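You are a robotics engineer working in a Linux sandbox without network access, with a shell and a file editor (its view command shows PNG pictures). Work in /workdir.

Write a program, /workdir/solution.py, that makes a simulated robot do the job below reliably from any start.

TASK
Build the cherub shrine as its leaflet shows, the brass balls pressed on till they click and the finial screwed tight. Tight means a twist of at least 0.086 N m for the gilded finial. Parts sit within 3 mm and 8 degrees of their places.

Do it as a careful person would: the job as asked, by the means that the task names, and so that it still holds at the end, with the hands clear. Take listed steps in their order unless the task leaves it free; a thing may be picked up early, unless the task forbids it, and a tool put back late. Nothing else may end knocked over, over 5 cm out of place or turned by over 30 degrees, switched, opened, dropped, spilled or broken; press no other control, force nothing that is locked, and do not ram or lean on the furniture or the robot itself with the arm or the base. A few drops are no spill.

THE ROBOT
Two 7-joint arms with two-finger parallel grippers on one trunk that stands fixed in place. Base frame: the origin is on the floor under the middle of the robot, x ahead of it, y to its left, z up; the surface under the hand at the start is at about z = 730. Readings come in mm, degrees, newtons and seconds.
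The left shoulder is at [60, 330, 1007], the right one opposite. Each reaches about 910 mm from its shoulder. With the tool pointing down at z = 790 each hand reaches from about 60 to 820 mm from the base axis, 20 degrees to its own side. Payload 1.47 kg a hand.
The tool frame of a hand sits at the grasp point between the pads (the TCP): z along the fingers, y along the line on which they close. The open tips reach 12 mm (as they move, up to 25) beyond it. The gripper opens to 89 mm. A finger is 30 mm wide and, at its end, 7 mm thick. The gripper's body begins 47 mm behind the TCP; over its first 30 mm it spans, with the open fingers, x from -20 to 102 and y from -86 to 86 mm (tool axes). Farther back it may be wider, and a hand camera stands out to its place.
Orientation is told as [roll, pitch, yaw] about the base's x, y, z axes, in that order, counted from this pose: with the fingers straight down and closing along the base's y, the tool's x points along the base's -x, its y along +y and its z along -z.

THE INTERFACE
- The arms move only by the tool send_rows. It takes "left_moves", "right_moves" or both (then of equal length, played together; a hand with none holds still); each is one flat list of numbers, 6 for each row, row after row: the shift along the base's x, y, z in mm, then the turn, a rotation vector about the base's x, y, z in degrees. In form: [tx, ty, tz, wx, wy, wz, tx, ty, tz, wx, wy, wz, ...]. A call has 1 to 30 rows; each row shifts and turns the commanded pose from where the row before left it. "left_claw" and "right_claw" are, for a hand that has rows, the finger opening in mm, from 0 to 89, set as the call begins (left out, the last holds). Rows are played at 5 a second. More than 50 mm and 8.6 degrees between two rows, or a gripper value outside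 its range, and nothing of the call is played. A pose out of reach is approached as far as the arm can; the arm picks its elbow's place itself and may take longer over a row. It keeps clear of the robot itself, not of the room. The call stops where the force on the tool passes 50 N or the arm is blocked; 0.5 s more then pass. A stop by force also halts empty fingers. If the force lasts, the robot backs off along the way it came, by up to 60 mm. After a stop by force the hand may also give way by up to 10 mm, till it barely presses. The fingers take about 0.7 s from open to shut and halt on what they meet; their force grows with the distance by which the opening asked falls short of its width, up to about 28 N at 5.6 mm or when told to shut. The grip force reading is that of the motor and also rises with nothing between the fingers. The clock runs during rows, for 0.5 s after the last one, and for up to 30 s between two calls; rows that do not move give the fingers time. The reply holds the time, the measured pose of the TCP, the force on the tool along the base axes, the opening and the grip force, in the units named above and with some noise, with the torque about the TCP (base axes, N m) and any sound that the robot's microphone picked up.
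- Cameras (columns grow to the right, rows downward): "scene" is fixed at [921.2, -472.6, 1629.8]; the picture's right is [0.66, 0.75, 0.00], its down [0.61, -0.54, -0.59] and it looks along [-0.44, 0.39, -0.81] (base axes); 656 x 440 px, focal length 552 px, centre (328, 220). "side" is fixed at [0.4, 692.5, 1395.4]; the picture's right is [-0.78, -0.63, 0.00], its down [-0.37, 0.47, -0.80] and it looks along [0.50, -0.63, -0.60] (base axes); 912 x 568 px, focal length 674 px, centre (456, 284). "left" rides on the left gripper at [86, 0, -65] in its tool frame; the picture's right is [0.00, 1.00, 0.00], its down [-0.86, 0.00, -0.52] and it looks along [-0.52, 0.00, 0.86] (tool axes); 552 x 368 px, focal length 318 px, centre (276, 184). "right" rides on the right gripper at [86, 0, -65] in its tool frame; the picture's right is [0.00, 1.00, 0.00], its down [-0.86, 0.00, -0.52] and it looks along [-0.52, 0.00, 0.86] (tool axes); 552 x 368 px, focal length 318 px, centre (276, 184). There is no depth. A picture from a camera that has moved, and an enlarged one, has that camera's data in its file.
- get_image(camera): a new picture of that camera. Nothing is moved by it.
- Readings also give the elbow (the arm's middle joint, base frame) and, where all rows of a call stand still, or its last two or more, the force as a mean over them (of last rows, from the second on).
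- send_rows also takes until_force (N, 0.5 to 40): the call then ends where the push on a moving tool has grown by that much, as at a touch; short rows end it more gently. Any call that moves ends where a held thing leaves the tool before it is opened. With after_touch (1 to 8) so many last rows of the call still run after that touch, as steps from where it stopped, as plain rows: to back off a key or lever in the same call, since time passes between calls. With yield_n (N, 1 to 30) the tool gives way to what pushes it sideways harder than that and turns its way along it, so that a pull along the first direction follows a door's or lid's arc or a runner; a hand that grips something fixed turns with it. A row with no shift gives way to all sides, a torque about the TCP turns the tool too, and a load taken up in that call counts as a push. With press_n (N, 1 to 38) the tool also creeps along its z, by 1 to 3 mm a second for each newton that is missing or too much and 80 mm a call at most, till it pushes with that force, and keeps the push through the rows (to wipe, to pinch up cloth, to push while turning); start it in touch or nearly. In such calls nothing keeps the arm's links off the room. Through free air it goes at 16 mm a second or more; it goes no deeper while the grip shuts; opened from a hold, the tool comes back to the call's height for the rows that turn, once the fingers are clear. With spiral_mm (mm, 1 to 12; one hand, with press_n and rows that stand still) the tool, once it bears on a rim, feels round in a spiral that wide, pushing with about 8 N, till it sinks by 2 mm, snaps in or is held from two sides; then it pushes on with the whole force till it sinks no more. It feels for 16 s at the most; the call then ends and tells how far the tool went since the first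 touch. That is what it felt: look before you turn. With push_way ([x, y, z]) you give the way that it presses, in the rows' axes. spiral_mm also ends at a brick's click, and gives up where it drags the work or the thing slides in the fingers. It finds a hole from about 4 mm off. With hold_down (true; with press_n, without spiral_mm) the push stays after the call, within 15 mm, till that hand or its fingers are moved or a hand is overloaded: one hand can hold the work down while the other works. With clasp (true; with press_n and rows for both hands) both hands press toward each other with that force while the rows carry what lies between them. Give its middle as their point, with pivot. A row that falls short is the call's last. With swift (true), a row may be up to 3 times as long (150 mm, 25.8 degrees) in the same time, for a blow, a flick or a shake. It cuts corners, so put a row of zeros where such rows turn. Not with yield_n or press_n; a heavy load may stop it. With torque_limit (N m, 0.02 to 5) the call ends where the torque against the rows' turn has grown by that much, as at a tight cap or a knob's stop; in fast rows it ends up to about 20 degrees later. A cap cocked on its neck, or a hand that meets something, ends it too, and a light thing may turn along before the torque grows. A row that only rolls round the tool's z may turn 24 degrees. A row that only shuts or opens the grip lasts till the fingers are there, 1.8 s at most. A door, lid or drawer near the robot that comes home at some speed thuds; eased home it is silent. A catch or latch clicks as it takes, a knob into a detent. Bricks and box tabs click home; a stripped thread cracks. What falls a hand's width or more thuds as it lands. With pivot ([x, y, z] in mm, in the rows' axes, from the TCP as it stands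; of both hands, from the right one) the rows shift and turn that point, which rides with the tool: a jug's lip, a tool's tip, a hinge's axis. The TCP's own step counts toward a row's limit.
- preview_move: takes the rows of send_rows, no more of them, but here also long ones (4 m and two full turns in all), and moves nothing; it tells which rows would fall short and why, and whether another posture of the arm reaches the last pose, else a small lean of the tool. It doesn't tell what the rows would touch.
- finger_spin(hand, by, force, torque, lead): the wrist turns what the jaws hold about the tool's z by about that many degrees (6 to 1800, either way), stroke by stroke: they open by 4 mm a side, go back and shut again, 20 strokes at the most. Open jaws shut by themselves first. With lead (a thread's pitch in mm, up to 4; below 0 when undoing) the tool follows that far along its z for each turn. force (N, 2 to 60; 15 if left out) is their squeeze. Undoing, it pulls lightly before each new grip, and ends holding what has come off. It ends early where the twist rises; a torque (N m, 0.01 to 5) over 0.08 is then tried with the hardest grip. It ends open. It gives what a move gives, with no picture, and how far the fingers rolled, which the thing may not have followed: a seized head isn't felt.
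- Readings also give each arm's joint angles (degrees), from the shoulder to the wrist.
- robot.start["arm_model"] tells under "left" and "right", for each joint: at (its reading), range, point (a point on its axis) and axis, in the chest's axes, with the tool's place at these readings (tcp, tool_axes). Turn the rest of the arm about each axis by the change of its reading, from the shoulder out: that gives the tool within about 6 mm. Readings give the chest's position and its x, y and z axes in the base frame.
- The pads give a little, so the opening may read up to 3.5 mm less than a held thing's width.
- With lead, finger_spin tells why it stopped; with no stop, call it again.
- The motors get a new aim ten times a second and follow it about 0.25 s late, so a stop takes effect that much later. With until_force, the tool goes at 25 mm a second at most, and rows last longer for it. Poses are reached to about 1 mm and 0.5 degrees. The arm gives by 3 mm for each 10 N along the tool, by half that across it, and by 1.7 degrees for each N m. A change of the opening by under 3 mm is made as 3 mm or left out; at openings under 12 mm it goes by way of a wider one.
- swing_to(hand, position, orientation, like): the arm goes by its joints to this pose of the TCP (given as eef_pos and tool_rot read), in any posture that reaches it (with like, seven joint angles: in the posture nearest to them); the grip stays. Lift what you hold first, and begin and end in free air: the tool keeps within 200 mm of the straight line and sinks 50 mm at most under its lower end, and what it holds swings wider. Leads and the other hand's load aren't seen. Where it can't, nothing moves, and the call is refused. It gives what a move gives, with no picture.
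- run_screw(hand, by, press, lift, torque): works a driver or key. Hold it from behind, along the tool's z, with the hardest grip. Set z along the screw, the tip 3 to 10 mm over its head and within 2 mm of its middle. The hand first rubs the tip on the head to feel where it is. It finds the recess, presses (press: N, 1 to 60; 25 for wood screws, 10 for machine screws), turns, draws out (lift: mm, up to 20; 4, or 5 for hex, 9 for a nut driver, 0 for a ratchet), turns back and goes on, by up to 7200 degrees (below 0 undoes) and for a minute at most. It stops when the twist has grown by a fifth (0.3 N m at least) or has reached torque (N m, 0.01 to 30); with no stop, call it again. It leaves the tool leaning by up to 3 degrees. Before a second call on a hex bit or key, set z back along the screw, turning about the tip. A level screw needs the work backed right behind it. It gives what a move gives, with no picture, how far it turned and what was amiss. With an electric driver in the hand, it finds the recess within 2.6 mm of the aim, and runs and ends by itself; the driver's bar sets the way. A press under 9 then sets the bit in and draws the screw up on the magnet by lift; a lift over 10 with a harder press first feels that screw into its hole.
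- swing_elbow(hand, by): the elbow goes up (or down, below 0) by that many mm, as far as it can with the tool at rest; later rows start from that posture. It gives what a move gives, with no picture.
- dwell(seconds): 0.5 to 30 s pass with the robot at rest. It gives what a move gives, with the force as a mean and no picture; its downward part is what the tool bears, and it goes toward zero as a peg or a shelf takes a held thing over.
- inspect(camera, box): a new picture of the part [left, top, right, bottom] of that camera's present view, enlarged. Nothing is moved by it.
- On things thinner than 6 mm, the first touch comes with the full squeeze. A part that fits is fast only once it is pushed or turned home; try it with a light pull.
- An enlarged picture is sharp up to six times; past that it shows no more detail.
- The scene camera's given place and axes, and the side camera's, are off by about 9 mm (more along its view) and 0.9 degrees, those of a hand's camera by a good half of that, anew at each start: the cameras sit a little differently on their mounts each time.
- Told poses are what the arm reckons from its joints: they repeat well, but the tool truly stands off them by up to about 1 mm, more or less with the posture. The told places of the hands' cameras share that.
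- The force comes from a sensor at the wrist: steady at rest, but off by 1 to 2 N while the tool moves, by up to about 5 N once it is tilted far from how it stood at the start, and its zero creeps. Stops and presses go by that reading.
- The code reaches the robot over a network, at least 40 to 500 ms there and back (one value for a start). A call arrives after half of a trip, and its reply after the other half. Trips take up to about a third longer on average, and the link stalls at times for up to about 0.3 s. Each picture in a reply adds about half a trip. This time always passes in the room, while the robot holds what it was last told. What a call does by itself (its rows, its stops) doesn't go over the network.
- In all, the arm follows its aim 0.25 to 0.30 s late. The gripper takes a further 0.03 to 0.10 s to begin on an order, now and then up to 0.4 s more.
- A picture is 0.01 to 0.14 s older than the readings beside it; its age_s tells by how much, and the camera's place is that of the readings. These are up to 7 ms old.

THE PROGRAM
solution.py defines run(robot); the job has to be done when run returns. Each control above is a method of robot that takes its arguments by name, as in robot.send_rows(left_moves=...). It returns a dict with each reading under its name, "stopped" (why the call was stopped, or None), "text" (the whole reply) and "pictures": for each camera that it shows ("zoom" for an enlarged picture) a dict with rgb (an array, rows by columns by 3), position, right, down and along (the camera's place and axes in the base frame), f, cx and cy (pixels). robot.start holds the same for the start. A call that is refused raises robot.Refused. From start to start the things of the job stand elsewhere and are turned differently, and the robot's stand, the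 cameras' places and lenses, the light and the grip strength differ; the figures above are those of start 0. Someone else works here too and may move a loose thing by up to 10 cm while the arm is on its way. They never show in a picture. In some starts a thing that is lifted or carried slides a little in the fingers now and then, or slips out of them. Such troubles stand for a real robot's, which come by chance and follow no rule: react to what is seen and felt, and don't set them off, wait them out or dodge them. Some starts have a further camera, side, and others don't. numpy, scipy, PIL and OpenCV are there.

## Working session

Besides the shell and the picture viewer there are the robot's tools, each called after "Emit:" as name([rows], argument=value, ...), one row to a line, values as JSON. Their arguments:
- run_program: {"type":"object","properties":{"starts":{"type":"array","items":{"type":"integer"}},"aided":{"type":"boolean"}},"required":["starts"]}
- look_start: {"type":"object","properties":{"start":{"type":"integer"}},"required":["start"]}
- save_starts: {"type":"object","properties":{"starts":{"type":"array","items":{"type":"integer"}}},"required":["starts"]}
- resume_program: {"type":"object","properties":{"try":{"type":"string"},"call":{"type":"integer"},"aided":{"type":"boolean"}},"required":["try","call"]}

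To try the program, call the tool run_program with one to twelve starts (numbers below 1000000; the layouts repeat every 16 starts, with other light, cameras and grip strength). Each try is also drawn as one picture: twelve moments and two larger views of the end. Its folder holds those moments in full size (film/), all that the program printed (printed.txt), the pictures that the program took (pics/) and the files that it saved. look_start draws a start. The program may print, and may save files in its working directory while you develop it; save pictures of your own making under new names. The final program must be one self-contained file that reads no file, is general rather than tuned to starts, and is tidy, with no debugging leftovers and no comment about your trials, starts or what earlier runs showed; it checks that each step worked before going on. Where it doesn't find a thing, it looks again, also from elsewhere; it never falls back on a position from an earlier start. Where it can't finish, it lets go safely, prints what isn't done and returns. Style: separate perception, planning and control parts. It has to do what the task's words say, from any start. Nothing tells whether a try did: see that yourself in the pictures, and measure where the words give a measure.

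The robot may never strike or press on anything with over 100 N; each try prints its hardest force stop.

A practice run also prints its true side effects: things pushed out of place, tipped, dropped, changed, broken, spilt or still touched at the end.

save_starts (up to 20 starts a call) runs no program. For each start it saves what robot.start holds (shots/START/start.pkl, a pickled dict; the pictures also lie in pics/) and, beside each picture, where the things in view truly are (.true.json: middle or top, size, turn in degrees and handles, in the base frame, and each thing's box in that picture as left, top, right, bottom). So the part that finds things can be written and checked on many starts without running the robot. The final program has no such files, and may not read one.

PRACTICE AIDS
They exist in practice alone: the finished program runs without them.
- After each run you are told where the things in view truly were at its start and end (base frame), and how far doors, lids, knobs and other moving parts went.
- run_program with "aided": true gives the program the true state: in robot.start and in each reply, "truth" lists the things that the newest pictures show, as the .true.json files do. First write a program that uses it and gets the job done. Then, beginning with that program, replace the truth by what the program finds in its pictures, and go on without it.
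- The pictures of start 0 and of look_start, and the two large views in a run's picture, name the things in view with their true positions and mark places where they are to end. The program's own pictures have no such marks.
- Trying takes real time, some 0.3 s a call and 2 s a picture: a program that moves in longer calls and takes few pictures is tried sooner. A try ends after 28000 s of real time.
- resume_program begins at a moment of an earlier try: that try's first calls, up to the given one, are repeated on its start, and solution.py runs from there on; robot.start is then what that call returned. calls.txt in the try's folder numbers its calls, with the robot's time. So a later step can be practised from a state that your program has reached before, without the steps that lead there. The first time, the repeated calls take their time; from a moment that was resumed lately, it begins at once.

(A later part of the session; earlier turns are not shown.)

```bash
cd /workdir; cat src/40_scene.py src/75_look.py
```

```text
# ---------------------------------------------------------------------------
# Perception: what stands where
# ---------------------------------------------------------------------------

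LEVELS = (TABLE_HEIGHT, TABLE_HEIGHT + BOARD_THICKNESS)


def camera_mount(shots):
    """Where a hand's camera truly sits on it, from pictures of its fingers at known gaps."""
    poses, weights = [], []
    for view, gap in shots:
        body = jaws(gap)
        for reach in (5, 2, 0.4):
            result = fit(body, [view.from_tool(CAMERA)], [3, 3, 3, 0.6, 0.6, 0.6], reach, count=700)
            body.pose = result.pose
        poses.append(np.r_[result.pose[:3, 3], turn_between(np.eye(4), result.pose)])
        weights.append(result.support ** 4)
    mean = np.average(poses, 0, weights)
    return inverse(shift(*mean[:3]) @ turn(*mean[3:])) @ CAMERA


def find_bench(down, ahead):
    """The scene with its board and its leaflet, from views down and ahead; None if they don't show both."""
    carving = Carving(down, [], (100, -800), (1300, 800), 8)
    boards = proposals(carving, BOARD, LEVELS[:1], lambda points: points[:, 0] < 900, range(-20, 21, 4))
    for board in find(boards, down, [], 8, most=1):
        def behind(points):
            return (abs(transform(inverse(board.pose), points)[:, :2] - (300, 0)) < (110, 300)).all(1)

        leaflets = proposals(carving, LEAFLET, LEVELS[:1], behind, range(-120, -59, 4), least=0.15)
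        for leaflet in find(leaflets, down + ahead, [], 6, most=1):
            return Scene(board, leaflet)
    return None


def edge_on(held):
    """Whether a part is flat and held by its faces, so that the hand's own camera sees just its edge."""
    return held.kind in FLAT and abs(held.pose[1, 1]) > 0.9


def fit_held(held, view, gap, across, along=0.06):
    """A part's pose between the fingers, from the hand's own view in the tool's frame.

    It may have slid by about so much `across` the fingers and `along` them. If it is seen
    edge-on, only its lean can be told, and a ball's outline tells nothing of its turn.
    """
    reach = max(across, along)
    lean = 2.5 if held.kind is CASE or held.kind is DECK and gap < 40 else 0.3
    roll = 3 if held.kind is MEDALLION else lean  # Its oval rim can roll on the pads.
    slack = [across, 0.3, along, roll, 0.3 if held.kind is BALL else reach, lean]
    if edge_on(held):
        slack = [0, 0.3, 0, lean, 0, 0]
    return fit(held, [view], slack, reach, pivot=pad_middle(gap), count=400)


def fit_slid(held, view, gap, anyhow):
    """The pose of a part that may have slid in the fingers.

    One camera hardly tells a slide across them from one along them. The second is the likelier
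    for all but small shifts, unless the part is suspected to have slid `anyhow`.
    """
    best, wide = (fit_held(held, view, gap, across) for across in (1, 5))
    if wide.support > best.support + 0.02:
        best = wide
    along, pad = fit_held(held, view, gap, 0.06, 6), pad_middle(gap)
    shifted = length(transform(best.pose @ inverse(held.pose), pad) - pad) > 1.3
    if along.support > best.support + (-0.05 if shifted else 0.15):
        best = along
    free = fit_held(held.at(best.pose), view, gap, 4, 4)
    return free if free.support > best.support + (0.04 if anyhow else 0.25) else best


def fit_face(held, view, gap):
    """A flat part's pose between the fingers, from a view of its face that shows them too."""
    def fit_jaws(pose, reach):
        return fit(replace(jaws(gap), pose=pose), [view], [1.5, 1.5, 1.5, 0.3, 0.3, 0.3], reach, [held], count=700)

    rough = fit_jaws(np.eye(4), 3).pose  # A finger's shadow may have been taken for its tip.
    hand = best_borne(fit_jaws(shift(z=slide) @ rough, 0.8) for slide in (-3, 0, 3))
    view = view.from_tool(inverse(hand.pose) @ view.pose, fingers(gap))
    return best_borne(
        fit(held.at(shift(z=slide) @ held.pose), [view], [6, 0, 6, 0, 8, 0], reach, pivot=pad_middle(gap))
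        for slide, reach in ((0, 2), (0, 6), (0, 12), (8, 5), (16, 5)))


class Scene:
    """The bench, the loose parts, and the shrine: its plinth and the parts seated so far.

    `doubts` are places where something was seen but not recognised.
    """

    def __init__(self, board, leaflet):
        self.board, self.leaflet = board, leaflet
        self.table, self.stands, self.wall = (Body(shape, board.pose) for shape in (TABLE, STANDS, WALL))
        self.loose, self.shrine, self.doubts = [], [], []

    @property
    def footing(self):
        """The board and all that is under it."""
        return Body(FOOTING, self.board.pose)

    def bodies(self, without=()):
        bodies = (self.table, self.board, self.stands, self.wall, self.leaflet, *self.shrine, *self.loose)
        return [body for body in bodies if body not in without]

    def hiders(self, without=()):
        """The bodies that can hide things from a camera."""
        return self.bodies((self.table, self.wall, *without))

    def room(self, tool, balls, further=()):
        """How near balls that ride on the tool come to the scene's bodies and any further ones."""
        return clearance(carried_balls(tool[None], balls), [*self.bodies(), *further], 25)[0]

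    def seat(self, step, like=None):
        """The step's part as it is to sit on the shrine; a round one is turned `like` a given part."""
        host = step.host if step.host < len(self.shrine) else 0
        pose = self.shrine[host].pose @ inverse(STEPS[host].seat) @ step.seat
        if like and step.kind.round:
            pose = pose @ turn(z=yaw_of(like.pose) - yaw_of(pose))
        return Thing(step.kind.shape, pose, step.kind)

    def target(self, step):
        """The step's part as it is to be let go."""
        seat = self.seat(step)
        return seat.at(shift(z=step.drop) @ seat.pose)

    def sunk(self, thing):
        """How far a part has to be lifted before it is free to move sideways."""
        seats = [self.seat(step) for step in STEPS[len(self.shrine):] if step.kind is thing.kind]
        at_seat = any(length((seat.middle - thing.middle)[:2]) < 10 for seat in seats)
        return thing.kind.engagement if at_seat else STAND_DEPTH

    def inset(self, points):
        """How far points are within the board's outline."""
        return (BOARD.shape.high - abs(transform(inverse(self.board.pose), points)))[..., :2].min(-1)

    def at_the_brink(self):
        """The round parts that lie on the board where they might roll off it."""
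        return [thing for thing in self.loose if thing.kind.round and not thing.upright
                and thing.middle[2] > LEVELS[1] + 5 and self.inset(thing.middle) < 15]

    def surplus(self, held=()):
        """For each kind, how many more of it are known than the steps to come need."""
        counts = Counter(thing.kind for thing in (*self.loose, *held))
        counts.subtract(step.kind for step in STEPS[len(self.shrine):])
        return counts

    def move_host(self, host, pose):
        """Gives a part of the shrine a new pose and takes along what it carries."""
        motion = pose @ inverse(self.shrine[host].pose)
        self.shrine = [part.at(motion @ part.pose) if host in (0, number, STEPS[number].host) else part
                       for number, part in enumerate(self.shrine)]

    def follow_host(self, host, views, reaches):
        """Fits a part of the shrine anew and tells whether it is there."""
        thing = self.shrine[host]
        best = best_borne(fit(thing, views, [reach, reach, 0, 0, 0, reach / 2], reach, self.hiders([thing]), count=500)
                          for reach in reaches)
        if best.support > 0.3:
            self.move_host(host, best.pose)
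        return best.support > 0.3

    def follow_board(self, views, point):
        """If the board has been pushed near a point, gives it its new pose and takes along what is on it."""
        bench = [self.board, self.stands]
        result = fit(Body(joined(bench), np.eye(4)), views, [8, 8, 0, 0, 0, 1.5], 8, self.hiders(bench), count=500)
        if result.support > 0.5 and length(transform(result.pose, point) - point) > 3.5:
            for body in bench + [part for part in (*self.shrine, *self.loose) if self.inset(part.middle) > 0]:
                body.pose = result.pose @ body.pose

    def glance_at(self, seat, view):
        """A part as it sits, if one view leaves no doubt that it is in its seat."""
        result = fit(seat, [view], [1, 1, 0, 0, 0, 1], 1.5, self.hiders())
        part = seat.at(result.pose)
        return part if result.support > 0.45 and length(part.middle - seat.middle) < 2 else None

    def examine(self, seat, views):
        """A part as views from several sides show it, in its seat or stuck above it."""
        hiders, engagement = self.hiders(), seat.kind.engagement
        home, *stuck = (fit(seat.at(shift(z=share * engagement) @ seat.pose), views, [reach] * 6, reach, hiders)
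                        for share, reach in ((0, 1.5), (0, 4), (0.5, 4), (1, 4)))
        stuck = [result for result in stuck if seat.at(result.pose).middle[2] > seat.middle[2] - 1]
        best = max([home, *stuck], key=lambda result: result.support + 0.08 * (result is home))
        return replace(seat, pose=best.pose, support=best.support)

    def find_shrine(self, views):
        """Finds the shrine again after it has been moved and tells whether that worked."""
        plinth = self.shrine[0]
        whole = Kind("shrine", "gilded", joined([part.at(inverse(plinth.pose) @ part.pose) for part in self.shrine]))
        carving = Carving(views, [self.leaflet, *self.loose], plinth.middle[:2] - 260, plinth.middle[:2] + 260, 4)
        proposed = proposals(carving, whole, LEVELS[1:], lambda points: length(points - plinth.middle) < 150,
                             yaw_of(plinth.pose) + np.arange(-48, 49, 6), least=0.2)
        proposed.append((0.4, Thing(whole.shape, plinth.pose, whole)))
        found = find(proposed, views, self.hiders(self.shrine), 5, most=1)
        if found:
            self.move_host(0, found[0].pose)
        return bool(found)

    def at_rest(self, thing):
        """A freely fitted part, levelled if it nearly lies level, and brought into touch with the scene."""
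        for rest in {STANDING, UPENDED, *thing.kind.rests}:
            top = turn(*rest)[2, :3]
            if thing.kind.round:
                top[:2] = length(top[:2]) * unit(thing.pose[2, :2])
            righting = turn_onto(thing.pose[:3, :3] @ top, UP)
            if length(righting) < min(np.degrees(2 / thing.shape.radius), 5):
                thing = thing.at(turned(thing.pose, righting, thing.middle))
        marks = thing.marks

        def misfit(lift):
            gaps = np.array([body.distance(marks + lift * UP, 10).min() for body in self.bodies()])
            return max(gaps.min(), 0) - gaps[gaps < 0].sum() + 0.5 * abs(lift)

        return thing.at(shift(z=min(np.arange(-3, 3.1, 0.25), key=misfit)) @ thing.pose)

    def identify(self, thing, views, least):
        """A roughly known part as close views from several sides show it; None if they give it too little support."""
        seen = find_fallen(thing.kind, views, self, thing.middle, 20, least=0.2, hints=[thing])
        if thing.kind in (BALL, CANDLE):
            seen, _ = recognise((seen if seen and seen.support > 0.2 else thing).look_alikes(), views, self.hiders(), 3)
        return seen if seen and seen.support > least else None

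    def is_gone(self, thing, views):
        """Whether the views show a thing's place, but not the thing."""
        hiders = self.hiders([thing])
        _, result = recognise([thing], best_views(thing, views, hiders, 3), hiders, 2)
        return result.extent > 4 * thing.shape.radius and result.support < 0.22

    def take_stock(self, views, centre, radius):
        """Within a radius of a point: forgets the loose parts that are gone and finds those not yet known."""
        def within(points):
            return length((points - centre)[..., :2]) < radius

        def allowed(points):
            return (within(points) & (distance_to(floors, points - 2 * UP) < 4) & (self.wall.distance(points) > 40)
                    & (distance_to(self.hiders([self.stands]), points + 4 * UP) > -2.5))

        self.loose = [thing for thing in self.loose if not (within(thing.middle) and self.is_gone(thing, views))]
        self.doubts = [doubt for doubt in self.doubts if not within(doubt.middle)]
        for kind, pose in IN_STANDS:
            guess = Thing(kind.shape, self.board.pose @ pose, kind)
            if within(guess.middle) and self.surplus()[kind] < 0 and not any(map(guess.is_like, self.loose)):
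                self.loose += find([(0.38, guess)], views, self.hiders(), 4)
        floors = [self.table, self.board, *[part for part in (*self.shrine, *self.loose) if part.kind in FLOORS]]
        levels = LEVELS + tuple(part.pose[2, 3] + height for part in floors[2:] for height in FLOORS[part.kind])
        low, high = self.table.bounds
        low, high = np.maximum(low - 80, centre - radius - 120)[:2], np.minimum(high + 80, centre + radius + 120)[:2]
        for kinds, cell, turns in ((LARGE, 4, 10), (SMALL, 2, 20)):
            surplus = self.surplus()
            kinds = [kind for kind in kinds if surplus[kind] < 0 or kind.colour == "brass" and kind in surplus]
            carving = Carving(views, [self.leaflet, *self.shrine, *self.loose], low, high, cell)
            proposed = []
            for kind in kinds:  # The colour of the dark medallion tells nothing on a dark floor.
                heights = LEVELS if kind is MEDALLION else levels
                proposed += proposals(carving, kind, heights, allowed, range(0, 360, turns))
            self.loose += find(proposed, views, self.hiders(), 1.25 * cell, rejected=self.doubts)
        self.doubts = [doubt for doubt in self.doubts if self.table.distance(doubt.middle[None] - 200 * UP)[0] < -40]
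        plinths = [thing for thing in self.loose if thing.kind is PLINTH]
        if plinths:
            self.shrine = [best_borne(plinths)]
            self.loose = [thing for thing in self.loose if thing not in plinths]
# ---------------------------------------------------------------------------
# Control: getting about and looking for things
# ---------------------------------------------------------------------------

QUARTERS = [(left, top, left + 288, top + 192) for top in (0, 176) for left in (0, 264)]
ROUND_THE_BOARD = [(-110, 120), (-110, 360), (130, 360), (110, 120),
                   (110, -120), (110, -330), (-110, -330), (-110, -120)]
ROUND_THE_TABLE = [(0, -240), (-100, -480), (130, -480), (200, -220), (0, 0), (-150, 0),
                   (200, 0), (200, 240), (0, 240), (0, 420)]
SURVEY_DISTANCES = (400, 330, 470)


class Workplace:
    """The two hands and what they know of the scene. One hand works at a time while the other rests.

    `studied` are the parts that have been seen from close by, and `strayed` are the kinds
    of which a part may lie anyhow.
    """

    def __init__(self, robot):
        link = Link(robot)
        self.hands = {hand.arm: hand for hand in (Hand(link, "left"), Hand(link, "right"))}
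        self.scene, self.vain_hunts, self.studied, self.strayed = None, 0, set(), set()

    def obstacles(self, hand):
        """What is in a hand's way. While a large part is missing, that could stand anywhere."""
        unknown = [Body(HEADROOM, self.scene.board.pose)] if self.missing(LARGE) else []
        return self.scene.bodies() + unknown + robot_bodies(hand.arm, self.hands)

    def other(self, hand):
        return next(other for other in self.hands.values() if other is not hand)

    def travel(self, hand, goal):
        """Swings a hand to a pose by a way through free air."""
        other, bodies = self.other(hand), self.obstacles(hand)
        if not other.resting:
            bodies += [other.arm.body(other.reading("joint angles")), *([other.part] if other.held else [])]
        poses = route(hand.arm, hand.reading("joint angles"), goal, load_balls(hand.gap, hand.held), bodies)
        if poses is None:
            hand.arm.shun(goal)
            raise NoWay(f"the {hand.side} arm has no clear way")
        for pose in poses:
            hand.swing(pose)

    def park(self, hand):
        if not hand.resting:
            self.travel(hand, hand.arm.rest)

    def go(self, hand, goal):
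        """Sends the other hand to rest, and this one to a pose."""
        self.park(self.other(hand))
        if length(hand.way_to(goal)) > 2:
            self.travel(hand, goal)
            hand.settle()

    def get_ready(self):
        """Calibrates the cameras on the fingers and finds the bench."""
        ahead, down = [], []
        for hand in self.hands.values():
            hand.swing(shift(400, 170 * hand.arm.outward, 1180) @ DOWN @ turn(y=-40))
        for hand in self.hands.values():
            shots = []
            for gap, box in ((60, (96, 128, 456, 368)), (25, (141, 188, 411, 368))):
                hand.set_gap(gap)
                shots.append((hand.view(box), hand.gap))
            hand.mount = camera_mount(shots)
            ahead.append(hand.view())
        for x, y, z in ((330, 170, 1180), (380, 260, 1230), (300, 120, 1250)):
            for hand in self.hands.values():
                hand.slide(shift(x, y * hand.arm.outward, z) @ DOWN, claw=15)
                hand.settle()
                down.append(hand.view())
                hand.cast = down[-1].cast = colour_cast(down[-1])
            self.scene = find_bench(down, ahead)
            if self.scene:
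                return
        raise Setback("the board and the leaflet aren't in sight")

    def look_at(self, point, distance, earlier=(), apart=0):
        """Points a free hand's camera at a point, from further off if need be, and gives that hand or None."""
        free = [hand for hand in self.hands.values() if not hand.held]
        for further in (0, 60, 130):
            options = [viewpoint(hand.arm, hand.reading("joint angles"), point, distance + further,
                                 self.obstacles(hand), earlier, apart) for hand in free]
            hand, (cost, tool) = min(zip(free, options), key=lambda pair: pair[1][0] + 3 * pair[0].resting)
            if np.isfinite(cost):
                self.go(hand, tool)
                return hand
        return None

    def look_round(self, point, distance, detail=None):
        """Views of a point from three sides. Those of a `detail` are enlarged and further apart."""
        views = []
        for gap in (85, 50, 15):
            if hand := self.look_at(point, distance, [view.eye for view in views], 60 if detail else 30):
                hand.set_gap(15 if detail else gap)  # So the fingers don't always hide the same places.
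                views.append(hand.close_up(detail.corners) if detail else hand.view())
        return views

    def study(self, thing):
        """Makes sure how a loose part lies. If it isn't there, it is forgotten."""
        views = self.look_round(thing.middle, 150 + 1.5 * thing.shape.radius, thing)
        self.scene.loose.remove(thing)
        if seen := self.scene.identify(thing, views, least=0.46 - 0.06 * self.vain_hunts):
            seen.keep_front(thing)
            self.scene.loose.append(seen)
            self.studied.add(seen)
        return seen

    def show(self, hand):
        """The other hand's view of the part in a hand, told in the holder's frame."""
        other = self.other(hand)
        holding, looking = showing(hand.arm, hand.reading("joint angles"), hand.held)
        self.go(hand, holding)
        other.set_gap(70)
        self.travel(other, looking)
        other.settle()
        view = other.close_up(np.r_[hand.part.corners, [transform(hand.tool, -20 * UP)]])
        return view.from_tool(inverse(hand.tool) @ view.pose)

    def survey(self, stations, distance):
        """Takes stock from views of the given places on the bench."""
        views = []
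        for station in stations:
            if hand := self.look_at(transform(self.scene.board.pose, (*station, 0)), distance):
                views += map(hand.view, QUARTERS)
        for view in views:
            view.doubt = 0.6
        self.scene.take_stock(views, self.scene.board.middle, 800)

    def search(self, thing, radius):
        """Forgets a thing and looks closely at what lies round its place."""
        scene = self.scene
        if thing in scene.loose:
            scene.loose.remove(thing)
        centre, known = np.r_[thing.middle[:2], LEVELS[1] + 0.5 * thing.shape.radius], list(scene.loose)
        views = self.look_round(centre, 170 + 0.8 * radius + 1.5 * thing.shape.radius)
        scene.follow_board(views, centre)
        scene.take_stock(views, centre, radius)
        for found in [part for part in scene.loose if part.kind in self.strayed and part not in known]:
            self.study(found)
        for kind in self.missing(self.strayed):
            if found := find_fallen(kind, views, scene, centre, radius, least=0.1):
                scene.loose.append(found)
                self.study(found)
        for found in scene.loose:
            found.keep_front(thing)

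    def surplus(self):
        return self.scene.surplus([hand.held for hand in self.hands.values() if hand.held])

    def missing(self, kinds):
        surplus = self.surplus()
        return [kind for kind in kinds if surplus[kind] < 0]

    def review(self):
        """While parts are missing, looks closely at what may have been mistaken or passed over."""
        visited = []
        while -self.surplus() and len(visited) < 7:
            surplus = self.surplus()
            colours = {kind.colour for kind in -surplus}
            large = self.missing(LARGE)
            suspects = [thing for thing in self.scene.loose
                        if thing.support < (0.7 if surplus[thing.kind] > 0 else 0.36)]
            suspects.sort(key=lambda thing: thing.support)
            suspects[2:2] = [doubt for doubt in self.scene.doubts
                             if doubt.kind.colour in colours or large and doubt.kind in LARGE][:3]
            suspects = [thing for thing in suspects if all(length(thing.middle - place) > 25 for place in visited)]
            if not suspects:
                break
            visited.append(suspects[0].middle)
            self.search(suspects[0], 50)

    def find_again(self, thing):
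        """Finds a thing that has been moved or dropped."""
        if thing.kind is not PLINTH:
            self.strayed.add(thing.kind)
            self.search(thing, 170)
            self.review()
        elif not any(self.scene.find_shrine(self.look_round(thing.middle, distance)) for distance in (400, 480)):
            raise Setback("the shrine is nowhere to be seen", thing)

    def hunt(self, kind):
        """Goes over the table till a part of a kind is known."""
        def is_known():
            return any(thing.kind is kind for thing in (*self.scene.loose, *self.scene.shrine[:1]))

        for stations in (ROUND_THE_BOARD, ROUND_THE_TABLE):
            self.survey(stations, SURVEY_DISTANCES[self.vain_hunts])
            self.review()
            if not -self.surplus():
                break
        for station in ROUND_THE_TABLE:
            if not is_known() and kind is not PLINTH:
                self.strayed.add(kind)
                self.search(Thing(kind.shape, self.scene.board.pose @ shift(*station), kind), 170)
        if not is_known():
            self.vain_hunts += 1
            raise Setback(f"no {kind.name} is to be seen")
        self.vain_hunts = 0
```

```bash
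cd /workdir; cat dev/rs.sh dev/mk.sh dev/harness.py dev/lib.py; ls runs/053_start100/ck | sed -n 1,200p | tr '\n' ' '; ls runs/056_start117/pics | tr '\n' ' '
```

```text
#!/bin/bash
# rs.sh RUN CKPREFIX [last step count]
cd /workdir; f=$(ls /workdir/runs/$1/ck/$2* | head -1)
cat > dev/x1.py <<P

def _resume(robot):
    b = _load('$f')[0]; b.vain_hunts = 0; b.studied = set(); b.strayed = getattr(b, "strayed", set()); b.setbacks = 0
    $4
    class Done(Exception): pass
    accept = Builder.accept
    def stop(s, part):
        accept(s, part)
        if len(s.scene.shrine) >= ${3:-99}: raise Done
    Builder.accept = stop
    try: b.build()
    except Done: pass
    b.finish(); print(len(b.scene.shrine), b.faults)
P
dev/mk.sh dev/x1.py; echo $f
#!/bin/bash
# mk.sh [final | extra.py ...]
cd /workdir
python3 - "$@" <<'P'
import glob,sys
s='\n\n'.join(open(f).read().strip('\n')+'\n' for f in sorted(glob.glob('src/*.py')))
if sys.argv[1:]!=['final']: s+=''.join(open(f).read() for f in ['dev/harness.py']+sys.argv[1:])
open('solution.py','w').write(s); compile(s,'solution.py','exec')
P

# ======================= development harness (not part of the final program) =======================
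import pickle, time, os, traceback, functools, io
np.set_printoptions(precision=2, suppress=True, linewidth=200)
def _vec(T): return np.r_[T[:3,3], turn_between(np.eye(4), T)]
class _P(pickle.Pickler):
    def persistent_id(self, o):
        if isinstance(o, _Proxy): return 'ROBOT'
        return _IDS.get(id(o))
class _U(pickle.Unpickler):
    def persistent_load(self, k): return _H.get('robot') if k == 'ROBOT' else eval(k, globals())
def _dump(o, f):
    with open(f, 'wb') as h: _P(h).dump(o)
def _load(f): return _U(open(f, 'rb')).load()
_H = dict(n=0, k=0, t0=time.time())
_IDS = {}
for _n, _o in list(globals().items()):
    if isinstance(_o, (Kind, Shape)) or isinstance(_o, type) and _o.__module__ == Kind.__module__: _IDS[id(_o)] = _n
    if isinstance(_o, Kind): _IDS[id(_o.shape)] = _n + '.shape'
for _n, _o in enumerate(STEPS): _IDS[id(_o)] = f'STEPS[{_n}]'
def _log(*a):
    with open('log.txt', 'a') as f: _print(*a, file=f)
import builtins; _print = builtins.print
def print(*a):
    _log('>>', *a)
    if not str(a[0]).startswith(' '): _print(_H['n'], *a)
def _track(r):
    for t in r.get('truth') or []:
        if 'centre' not in t: continue
        known = _H.setdefault('seen', {}).setdefault(t['name'], []); m = np.array(t['centre'])
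        if all(length(m - k) > 8 for k in known):
            known.append(m); _log('  TRUE', t['name'], m, t.get('yaw'), t.get('tilt'), len(known))
    _H['truth'] = r.get('truth')
class _Proxy:
    def __init__(s, r): _track(r.start); s.r = r; s.start = r.start; s.Refused = r.Refused
    def __getattr__(s, name):
        def f(**k):
            side = k.get('hand') or k.get('camera') or ('left' if 'left_moves' in k else 'right' if 'right_moves' in k else _H.get('side', 'left')); _H['side'] = side
            d = {a.replace(side + '_', ''): (f"{len(v)//6}x{np.reshape(v, (-1, 6)).sum(0).round(1).tolist()}" if a.endswith('moves') else np.round(v, 1).tolist() if not isinstance(v, (str, bool)) else v) for a, v in k.items() if a not in ('like', 'hand', 'camera')}
            _H['n'] += 1
            try: r = getattr(s.r, name)(**k)
            except s.Refused as e: _log(_H['n'], name, d, 'REFUSED', e); raise
            if side + '_eef_pos' in r:
                extra = ' '.join(l for l in r['text'].split('\n') if not l.startswith(('time_s', 'left_', 'right_', 'chest', 'left joints', 'right joints'))).replace('the force on the tool changed by as much as was asked', 'TOUCH').split('; the commanded pose')[0]
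                g = lambda n: str(r.get(side + '_' + n)).replace(', ', ' ')
                _log(_H['n'], 't%.0f/%.0f' % (r['time_s'], time.time() - _H['t0']), side[0], name, '' if name in ('dwell', 'swing_to') else str(d).replace("'", '').replace(', ', ' '), '->', g('eef_pos'), g('tool_rot'), 'F' + g('force'), 'g' + g('finger_gap'), 'T' + g('wrist_torque') if r.get('stopped') or 'press_n' in k else '', extra)
                _H['t'] = r['time_s']
            else: _log(_H['n'], side[0], name, d)
            if name in ('get_image', 'inspect'): _track(r)
            return r
        return f
def _draw(view, body, hiders, size=(400, 300)):
    im = (255 * (view.rgb / 255.) ** .7).astype(np.uint8)
    uv = view.project(body.corners); lo, hi = np.clip([uv.min(0), uv.max(0)], 0, im.shape[1::-1])
    k = min(np.array(size) / (hi - lo + 30)); o = np.array(size) / 2 - k * (lo + hi) / 2
    im = cv2.warpAffine(im, np.c_[k * np.eye(2), o], size, flags=cv2.INTER_CUBIC)
    t = Trace(body, view, hiders, 500); t.search(body.pose, .25)
    for u, q in zip(np.round(view.project(t.origins) * k + o).astype(int), t.support(body.pose)):
        if 0 <= u[0] < size[0] and 0 <= u[1] < size[1]: im[u[1], u[0]] = (0, 90, 255) if q > .4 else (255, 0, 0)
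    return im
def _note(tag, body, result, views, hiders, args):
    _H['k'] += 1; os.makedirs('fits', exist_ok=True); name = f"fits/{_H['n']:04d}_{_H['k']:03d}_{tag}_{body.kind.name.split()[-1]}"
    d = np.r_[transform(result.pose, body.shape.middle) - body.middle, turn_between(body.pose, result.pose)]
    _log('  FIT', name[5:], 'sup %.2f ext %.0f' % (result.support, result.extent), 'moved', d.round(2))
    if views: cv2.imwrite(name + '.png', _draw(views[-1], Body(body.shape, result.pose), hiders)[..., ::-1])
    _dump(args, name + '.pkl')
_fit, _recognise = fit, recognise
import sys as _sys
def fit(body, views, slack, reach, hiders=(), **k):
    r = _fit(body, views, slack, reach, hiders, **k); who = _sys._getframe(1).f_code.co_name
    if 'robot' in _H and who != 'fitted' and not _H.get('quiet') and hasattr(body, 'kind'): _note(who, body, r, views, hiders, (body, views, slack, reach, hiders, k, r))
    return r
def recognise(guesses, views, hiders, reach):
    t, r = _recognise(guesses, views, hiders, reach); who = _sys._getframe(1).f_code.co_name
    if 'robot' in _H and who != 'find': _note(who, guesses[0], r, views, hiders, (guesses, views, hiders, reach))
    return t, r
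def _wrap(cls, name, before=None, after=None):
    f = getattr(cls, name)
    @functools.wraps(f)
    def g(*a, **k):
        if 'robot' not in _H: return f(*a, **k)
        if before: before(*a, **k)
        t = time.process_time(); r = f(*a, **k)
        if after: after(r, time.process_time() - t, *a, **k)
        return r
    setattr(cls, name, g)
def _ck(tag):
    def f(*a, **k):
        os.makedirs('ck', exist_ok=True); _dump(a, f"ck/{_H['n']:04d}_{tag}.pkl"); _log('CK', _H['n'], tag, *[x.kind.name for x in a if isinstance(x, Step)])
    return f
def _desc(t): return f"{t.kind.name} {t.middle.round().astype(int).tolist()} up{t.pose[2,2]:.1f} s{t.support:.2f}"
for _n in ('do', 'seat', 'insert', 'insert_by_corner', 'screw_on', 'recover', 'check_seat'): _wrap(Builder, _n, _ck(_n))
_wrap(Scene, 'take_stock', _ck('stock'), lambda r, t, s, v, c, rad: _log('STOCK %.1fs' % t, {k.name: n for k, n in s.surplus().items() if n}, '; '.join(_desc(x) for x in s.shrine[:1] + s.loose if length((x.middle - c)[:2]) < rad)))
_wrap(Builder, 'pick', lambda b, h, m: _log('MOVE', m.arm.side, _desc(m.thing), '->', m.goal.middle.round(), 'cost %.1f' % m.cost, 'w', m.grasp.width, 'lean', angle_between(m.pick[:3, 2], -UP).round(), angle_between(m.place[:3, 2], -UP).round()))
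_wrap(Builder, 'peck', None, lambda r, t, b, h, home, *a, **k: _log('>> peck', h.held.kind.name, 'IN' if r < ENTERED[h.held.kind] else 'rim', np.r_[h.way_to(home)[:2], -r, h.way_to(home)[3:]].round(2)))
_find_fallen = find_fallen
def find_fallen(kind, views, scene, centre, radius, least, hints=()):
    _H['quiet'] = 1; t = _find_fallen(kind, views, scene, centre, radius, least, hints); _H['quiet'] = 0
    if 'robot' in _H:
        _ck('fallen')(kind, views, scene, centre, radius, least, hints); _log('>> fallen r%d' % radius, t and _desc(t))
        if t: _note('fallen', t, Fit(t.pose, t.support, 0), views, scene.hiders(), None)
    return t
_run = run
def run(robot):
    _H['robot'] = robot = _Proxy(robot); t0 = time.time()
    try: (_resume if '_resume' in globals() else _run)(robot)
    except Exception: _print(_H['n'], traceback.format_exc()[-700:]); _log(traceback.format_exc())
    _print('calls', _H['n'], 'robot s', _H.get('t'), 'real %.0f cpu %.0f' % (time.time() - t0, time.process_time()))
import glob,sys,pickle,time,os
sys.path.insert(0,'/workdir/dev')
for _f in sorted(glob.glob('/workdir/src/*.py')): exec(compile(open(_f).read(),_f,'exec'))
exec(compile(open('/workdir/dev/harness.py').read(),'harness','exec')); print=_print; ld=_load; dump=_dump; desc=_desc; ovl=_draw
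from sheet import sheet,gam
np.set_printoptions(precision=2,suppress=True,linewidth=170)
def rectify(p,T,xr,yr,s,g=0.6,tick=10):
    X,Y=np.meshgrid(np.arange(xr[0],xr[1],1/s),np.arange(yr[1],yr[0],-1/s))
    W=transform(inverse(p['T'])@T,np.stack([X,Y,0*X],-1))
    uv=W[...,:2]/W[...,2:]*p['f']+[p['cx']-.5,p['cy']-.5]
    im=gam(cv2.remap(p['rgb'],uv.astype('f'),None,cv2.INTER_CUBIC),g); o=im.copy()
    for x in range(-1000,1000,tick):
        if xr[0]<x<xr[1]:
            u=int(round((x-xr[0])*s)); o[:,u]=(255,0,0) if x==0 else (0,255,255)
            if x%(2*tick)==0: cv2.putText(im,str(x),(u-8,im.shape[0]-3),0,.35,(255,0,0),1)
        if yr[0]<x<yr[1]:
            v=int(round((yr[1]-x)*s)); o[v]=(255,0,0) if x==0 else (0,255,255)
            if x%(2*tick)==0: cv2.putText(im,str(x),(0,v+3),0,.35,(255,0,0),1)
    return cv2.addWeighted(im,.8,o,.2,0)
def told(p):
    T=np.eye(4); T[:3]=np.column_stack([p[k] for k in("right","down","along","position")]); return T
def vec(T): return np.r_[T[:3,3],turn_between(np.eye(4),T)]
def mat(x): return shift(*x[:3])@turn(*x[3:])
def load(s): return pickle.load(open(glob.glob(f'/workdir/runs/00[67]_start{s}/data.pkl')[0],'rb'))
def mkview(p,mount):
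    T=told(p)@inverse(CAMERA); T[:3,3]=p['read'][p['cam']+'_eef_pos']
    v=View(p,T@mount,fingers(p['read'][p['cam']+'_finger_gap'],T)); v.tool=T; v.tag=p['tag']; v.cam=p['cam']; return v

def survey_data(s):
    M=pickle.load(open('/workdir/dev/mounts.pkl','rb')); D=load(s); V=[mkview(p,M[s,p['cam']]) for p in D['pics']]
    cast={v.cam:colour_cast(v) for v in V if v.tag=='over'}
    for v in V: v.cast=cast[v.cam]; v.doubt=.6
    return D,V
def rundir(a): return sorted(glob.glob('/workdir/runs/*'+a if '_' in str(a) else f'/workdir/runs/*_start{a}'))[-1]
def ldf(run,pat,sub='fits'): return ld(sorted(glob.glob(f'{rundir(run)}/{sub}/*{pat}*.pkl'))[0])
def zoom(view,point,mm,bodies=(),hiders=(),g=.5,size=500):
    """crop of about mm width round a 3D point, with the bodies' edges dotted"""
    c=view.project(np.array(point,float)); k=size/(mm/view.pixel_size(np.array(point,float))); o=size/2-k*c
    im=cv2.warpAffine(gam(view.rgb,g),np.c_[k*np.eye(2),o],(size,size),flags=cv2.INTER_CUBIC)
    for b,col in zip(bodies,[(255,0,0),(0,255,0),(0,90,255),(255,255,0)]*9):
        t=Trace(b,view,[h for h in (*hiders,*bodies) if h is not b],1500)
        for u in np.round(view.project(transform(b.pose,t.points))*k+o).astype(int):
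            if 0<=u[0]<size and 0<=u[1]<size: im[u[1],u[0]]=col
    return im
def show(ims,cols=3,scale=1,tags=None): sheet(ims,tags or range(len(ims)),'/tmp/s.png',cols,scale)
def trace_find():
    """print every recognise() made by find()"""
    def rec(g,v,h,r):
        t,res=_recognise(g,v,h,r); top=_sys._getframe(1).f_locals.get('top',0)
        print('   try top %.2f'%top,desc(g[0]),len(g),'views',len(v),'->',desc(t),'ext %.0f'%res.extent); return t,res
    globals()['recognise']=rec
def truth(s):
    import json
    out={}
    for f in glob.glob(f'/workdir/shots/{s%16}/pics/*.true.json'):
        d=json.load(open(f))
        for t in (d if isinstance(d,list) else d['things']): out[str(t.get('centre'))]=t
    return list(out.values())
0018_do.pkl 0067_do.pkl 0067_stock.pkl 0077_seat.pkl 0085_insert.pkl 0092_do.pkl 0101_seat.pkl 0108_insert.pkl 0114_do.pkl 0122_seat.pkl 0130_insert.pkl 0138_do.pkl 0156_do.pkl 0165_seat.pkl 0172_insert.pkl 0177_do.pkl 0185_seat.pkl 0193_insert.pkl 0205_do.pkl 0213_seat.pkl 0221_insert.pkl 0230_do.pkl 0238_seat.pkl 0246_insert.pkl 0254_do.pkl 0262_seat.pkl 0270_insert.pkl 0280_do.pkl 0297_do.pkl 0304_seat.pkl 0311_insert.pkl 0319_do.pkl 0327_seat.pkl 0338_insert_by_corner.pkl 0345_do.pkl 0354_seat.pkl 0371_insert.pkl 0383_check_seat.pkl 0383_do.pkl 0395_do.pkl 0403_seat.pkl 0417_insert.pkl 0437_do.pkl 0445_seat.pkl 0459_insert.pkl 0464_do.pkl 0473_seat.pkl 0482_insert.pkl 0488_do.pkl 0503_do.pkl 0513_seat.pkl 0522_insert.pkl 0525_screw_on.pkl 0532_do.pkl 0539_recover.pkl 0553_stock.pkl 0562_do.pkl 0562_fallen.pkl 0570_seat.pkl 0579_insert.pkl 0586_do.pkl 0595_seat.pkl 0604_insert.pkl 0610_do.pkl 0621_seat.pkl 0631_insert.pkl 0636_do.pkl 0645_seat.pkl 0655_insert.pkl 0660_do.pkl 0669_seat.pkl 0680_insert.pkl 000_left.json 000_left.png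 000_right.json 000_right.png 000_scene.json 000_scene.png 000_side.json 000_side.png 004_zoom.json 004_zoom.png 007_zoom.json 007_zoom.png 008_left.json 008_left.png 010_zoom.json 010_zoom.png 012_zoom.json 012_zoom.png 013_right.json 013_right.png 017_left.json 017_left.png 021_right.json 021_right.png 026_zoom.json 026_zoom.png 027_zoom.json 027_zoom.png 028_zoom.json 028_zoom.png 029_zoom.json 029_zoom.png 033_zoom.json 033_zoom.png 034_zoom.json 034_zoom.png 035_zoom.json 035_zoom.png 036_zoom.json 036_zoom.png 040_zoom.json 040_zoom.png 041_zoom.json 041_zoom.png 042_zoom.json 042_zoom.png 043_zoom.json 043_zoom.png 046_zoom.json 046_zoom.png 047_zoom.json 047_zoom.png 048_zoom.json 048_zoom.png 049_zoom.json 049_zoom.png 053_zoom.json 053_zoom.png 054_zoom.json 054_zoom.png 055_zoom.json 055_zoom.png 056_zoom.json 056_zoom.png 060_zoom.json 060_zoom.png 061_zoom.json 061_zoom.png 062_zoom.json 062_zoom.png 063_zoom.json 063_zoom.png 067_zoom.json 067_zoom.png 068_zoom.json 068_zoom.png 069_zoom.json 069_zoom.png 070_zoom.json 070_zoom.png 074_zoom.json 074_zoom.png 075_zoom.json 075_zoom.png 076_zoom.json 076_zoom.png 077_zoom.json 077_zoom.png 081_zoom.json 081_zoom.png 085_zoom.json 085_zoom.png 091_zoom.json 091_zoom.png 097_zoom.json 097_zoom.png 107_left.json 107_left.png 108_zoom.json 108_zoom.png 112_zoom.json 112_zoom.png 119_zoom.json 119_zoom.png 123_zoom.json 123_zoom.png 131_left.json 131_left.png 132_zoom.json 132_zoom.png 136_zoom.json 136_zoom.png 143_zoom.json 143_zoom.png 146_zoom.json 146_zoom.png 155_left.json 155_left.png 156_zoom.json 156_zoom.png 159_zoom.json 159_zoom.png 168_zoom.json 168_zoom.png 171_zoom.json 171_zoom.png 180_left.json 180_left.png 181_zoom.json 181_zoom.png 184_zoom.json 184_zoom.png 190_zoom.json 190_zoom.png 194_zoom.json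 194_zoom.png 203_left.json 203_left.png 204_zoom.json 204_zoom.png 207_zoom.json 207_zoom.png 218_zoom.json 218_zoom.png 224_zoom.json 224_zoom.png 233_right.json 233_right.png 234_zoom.json 234_zoom.png 237_zoom.json 237_zoom.png 252_zoom.json 252_zoom.png 261_right.json 261_right.png 262_zoom.json 262_zoom.png 266_zoom.json 266_zoom.png 282_zoom.json 282_zoom.png 290_right.json 290_right.png 291_zoom.json 291_zoom.png 294_zoom.json 294_zoom.png 310_zoom.json 310_zoom.png 318_zoom.json 318_zoom.png 329_zoom.json 329_zoom.png 338_left.json 338_left.png 339_zoom.json 339_zoom.png 342_zoom.json 342_zoom.png 358_zoom.json 358_zoom.png 369_left.json 369_left.png 374_left.json 374_left.png 378_left.json 378_left.png 381_zoom.json 381_zoom.png 384_zoom.json 384_zoom.png 387_zoom.json 387_zoom.png 391_zoom.json 391_zoom.png 401_zoom.json 401_zoom.png 406_zoom.json 406_zoom.png 415_zoom.json 415_zoom.png 425_zoom.json 425_zoom.png 429_left.json 429_left.png 430_zoom.json 430_zoom.png 431_zoom.json 431_zoom.png 436_zoom.json 436_zoom.png 443_zoom.json 443_zoom.png 449_zoom.json 449_zoom.png 459_zoom.json 459_zoom.png 469_right.json 469_right.png 473_right.json 473_right.png 477_right.json 477_right.png 480_zoom.json 480_zoom.png 483_zoom.json 483_zoom.png 486_zoom.json 486_zoom.png 493_zoom.json 493_zoom.png 503_left.json 503_left.png 507_left.json 507_left.png 511_left.json 511_left.png 515_zoom.json 515_zoom.png 518_zoom.json 518_zoom.png 521_zoom.json 521_zoom.png 526_zoom.json 526_zoom.png 537_left.json 537_left.png 541_left.json 541_left.png 545_left.json 545_left.png 548_zoom.json 548_zoom.png 551_zoom.json 551_zoom.png 557_zoom.json 557_zoom.png 561_zoom.json 561_zoom.png 571_right.json 571_right.png 575_right.json 575_right.png 579_right.json 579_right.png 583_zoom.json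 583_zoom.png 586_zoom.json 586_zoom.png 590_zoom.json 590_zoom.png 594_zoom.json 594_zoom.png 604_right.json 604_right.png 608_right.json 608_right.png 613_right.json 613_right.png 616_zoom.json 616_zoom.png 619_zoom.json 619_zoom.png 622_zoom.json 622_zoom.png 626_zoom.json 626_zoom.png 636_right.json 636_right.png 641_right.json 641_right.png 645_right.json 645_right.png 648_zoom.json 648_zoom.png 651_zoom.json 651_zoom.png 655_zoom.json 655_zoom.png 659_zoom.json 659_zoom.png 670_right.json 670_right.png 674_right.json 674_right.png 678_right.json 678_right.png 681_zoom.json 681_zoom.png 684_zoom.json 684_zoom.png 688_zoom.json 688_zoom.png 692_zoom.json 692_zoom.png 703_right.json 703_right.png 707_right.json 707_right.png 711_right.json 711_right.png 714_zoom.json 714_zoom.png 717_zoom.json 717_zoom.png 720_zoom.json 720_zoom.png 724_zoom.json 724_zoom.png 735_right.json 735_right.png 739_right.json 739_right.png 743_right.json 743_right.png 746_zoom.json 746_zoom.png 749_zoom.json 749_zoom.png 752_zoom.json 752_zoom.png 756_zoom.json 756_zoom.png 767_right.json 767_right.png 771_right.json 771_right.png 775_right.json 775_right.png 778_zoom.json 778_zoom.png 781_zoom.json 781_zoom.png 785_zoom.json 785_zoom.png 792_zoom.json 792_zoom.png 
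```

```bash
cd /workdir; ls runs/056_start117 runs/056_start116 runs/053_start100; cat runs/056_start116/printed.txt; sed -n '/CK 513/,/CK 532/p' runs/053_start100/log.txt | cut -c1-260; cat start0/pics/000_scene.true.json 2>/dev/null | head -60; ls start0 start0/pics
```

```text
runs/053_start100:
calls.txt
ck
film
film.png
fits
log.txt
pics
printed.txt
solution.py

runs/056_start116:
calls.txt
film
film.png
pics
printed.txt
solution.py

runs/056_start117:
calls.txt
film
film.png
pics
printed.txt
solution.py
The shrine is built.
CK 513 seat finial
514 t851/1476 r swing_to  -> [587.1 70.3 949.1] [0.0 -0.2 -164.8] F[-0.4 -0.7 0.5] g25.6  
515 t854/1481 r swing_to  -> [626.6 -46.1 1001.1] [0.0 0.0 -75.2] F[-0.1 -0.2 0.0] g25.6  
516 t855/1482 r dwell  -> [626.6 -45.8 1000.8] [0.0 0.0 -75.2] F[0.0 -0.7 -0.1] g25.6  
517 r get_image {}
  FIT 0517_192_<genexpr>_plinth sup 0.52 ext 233 moved [-1.46  0.66 -0.   -0.    0.    0.18]
  FIT 0517_193_<genexpr>_plinth sup 0.53 ext 228 moved [-1.87  0.84 -0.   -0.   -0.   -0.03]
518 r inspect {'box': [158.4, 192.2, 378.5, 338.9]}
  FIT 0518_194_fit_held_finial sup 0.41 ext 116 moved [-0.88  0.06  0.05  0.17 -2.8   0.02]
  FIT 0518_195_fit_held_finial sup 0.40 ext 117 moved [-0.92  0.07  0.06  0.25 -3.79  0.03]
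  FIT 0518_196_fit_held_finial sup 0.40 ext 114 moved [ 0.7   0.18 -1.59  0.02 -4.19  0.01]
  FIT 0518_197_fit_held_finial sup 0.40 ext 117 moved [-2.58 -0.19  2.7   0.25  1.29  0.04]
519 r inspect {'box': [176.5, 136.3, 358.7, 257.8]}
  FIT 0519_198_<genexpr>_case sup 0.51 ext 787 moved [ 0.96 -0.06 -0.    0.    0.   -0.02]
  FIT 0519_199_<genexpr>_case sup 0.52 ext 784 moved [ 1.01 -0.07 -0.    0.    0.   -0.02]
520 t858/1489 r send_rows {moves: 3x[-0.3 -0.6 -22.6 4.1 1.1 0.2]} -> [626.3 -46.2 978.2] [0.1 4.0 -74.8] F[-0.6 -0.5 -0.3] g25.6  
521 t859/1490 r dwell  -> [626.3 -46.0 978.0] [0.1 4.0 -74.8] F[-0.7 -0.3 0.0] g25.6  
522 r inspect {'box': [179.9, 178.3, 359.0, 297.7]}
  FIT 0522_200_fit_held_finial sup 0.39 ext 98 moved [-0.14 -0.06  0.02  0.12 -0.48  0.01]
  FIT 0522_201_<genexpr>_case sup 0.51 ext 929 moved [-0.26  0.24 -0.    0.    0.   -0.01]
CK 522 insert
523 t860/1493 r send_rows {moves: 1x[-0.2 -0.0 -5.7 0.7 0.1 -0.2]} -> [626.4 -45.7 973.0] [-0.1 4.7 -74.7] F[-0.2 -0.3 -0.2] g25.6  
524 t863/1504 r send_rows {until_force: 7 moves: 14x[0.0 0.0 -16.2 0.0 0.0 0.0]} -> [626.7 -45.6 966.5] [0.0 4.6 -74.7] F[-0.1 -0.1 0.1] g25.6 T[0.04 -0.09 -0.01] stopped in row 11 (right hand): TOUCH
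>> peck finial IN [-0.65 -0.44 -8.24  0.1  -0.11 -0.31]
525 t865/1508 r send_rows {moves: 2x[0.0 0.0 0.0 0.0 0.0 0.0] claw: 36.6} -> [626.7 -45.6 966.5] [0.0 4.6 -74.7] F[0.2 0.0 -0.1] g36.8  
CK 525 screw_on
526 t866/1509 r send_rows {until_force: 6 moves: 1x[-0.3 1.5 -2.3 -4.4 -1.2 0.0]} -> [626.8 -46.3 963.8] [0.0 0.4 -74.9] F[-0.2 -0.8 -0.4] g36.8  
527 t918/1680 r finger_spin {by: 800 torque: 0.1 lead: 1} -> [625.2 -44.5 962.4] [-0.2 0.2 -155.1] F[0.1 -0.5 0.1] g38.4  fingers rolled: 800.0 strokes: 6
528 t919/1682 r send_rows {until_force: 6 moves: 1x[1.2 0.4 -0.4 -0.3 0.1 0.0]} -> [625.9 -43.9 962.2] [-0.2 0.1 -155.1] F[0.1 -0.3 0.0] g38.4  
529 t969/1856 r finger_spin {by: 800 torque: 0.1 lead: 1} -> [624.5 -43.7 960.5] [-0.5 0.0 124.3] F[0.0 -0.4 0.0] g38.4  fingers rolled: 800.0 strokes: 6
530 t970/1857 r send_rows {until_force: 6 moves: 1x[1.9 -0.4 -0.7 -0.3 0.4 0.0]} -> [625.9 -44.3 959.4] [0.0 0.0 124.2] F[-0.1 -0.6 -0.3] g38.4  
531 t1015/2023 r finger_spin {by: 800 torque: 0.1 lead: 1} -> [625.9 -45.4 957.0] [0.5 0.3 154.3] F[-0.4 -0.8 -0.1] g38.4 T[0.13 -0.05 -0.02] fingers rolled: 544.0 strokes: 5 stopped: the twist at the wrist rose to the torque asked for
532 t1017/2026 r send_rows {moves: 6x[-0.1 0.7 70.0 0.0 0.0 0.0]} -> [626.0 -44.6 1026.5] [0.5 0.3 154.3] F[-0.2 -0.3 -0.2] g38.4  
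CK 532 do cup
start0:
pics

start0/pics:
000_left.json
000_left.png
000_right.json
000_right.png
000_scene.json
000_scene.png
000_side.json
000_side.png
```

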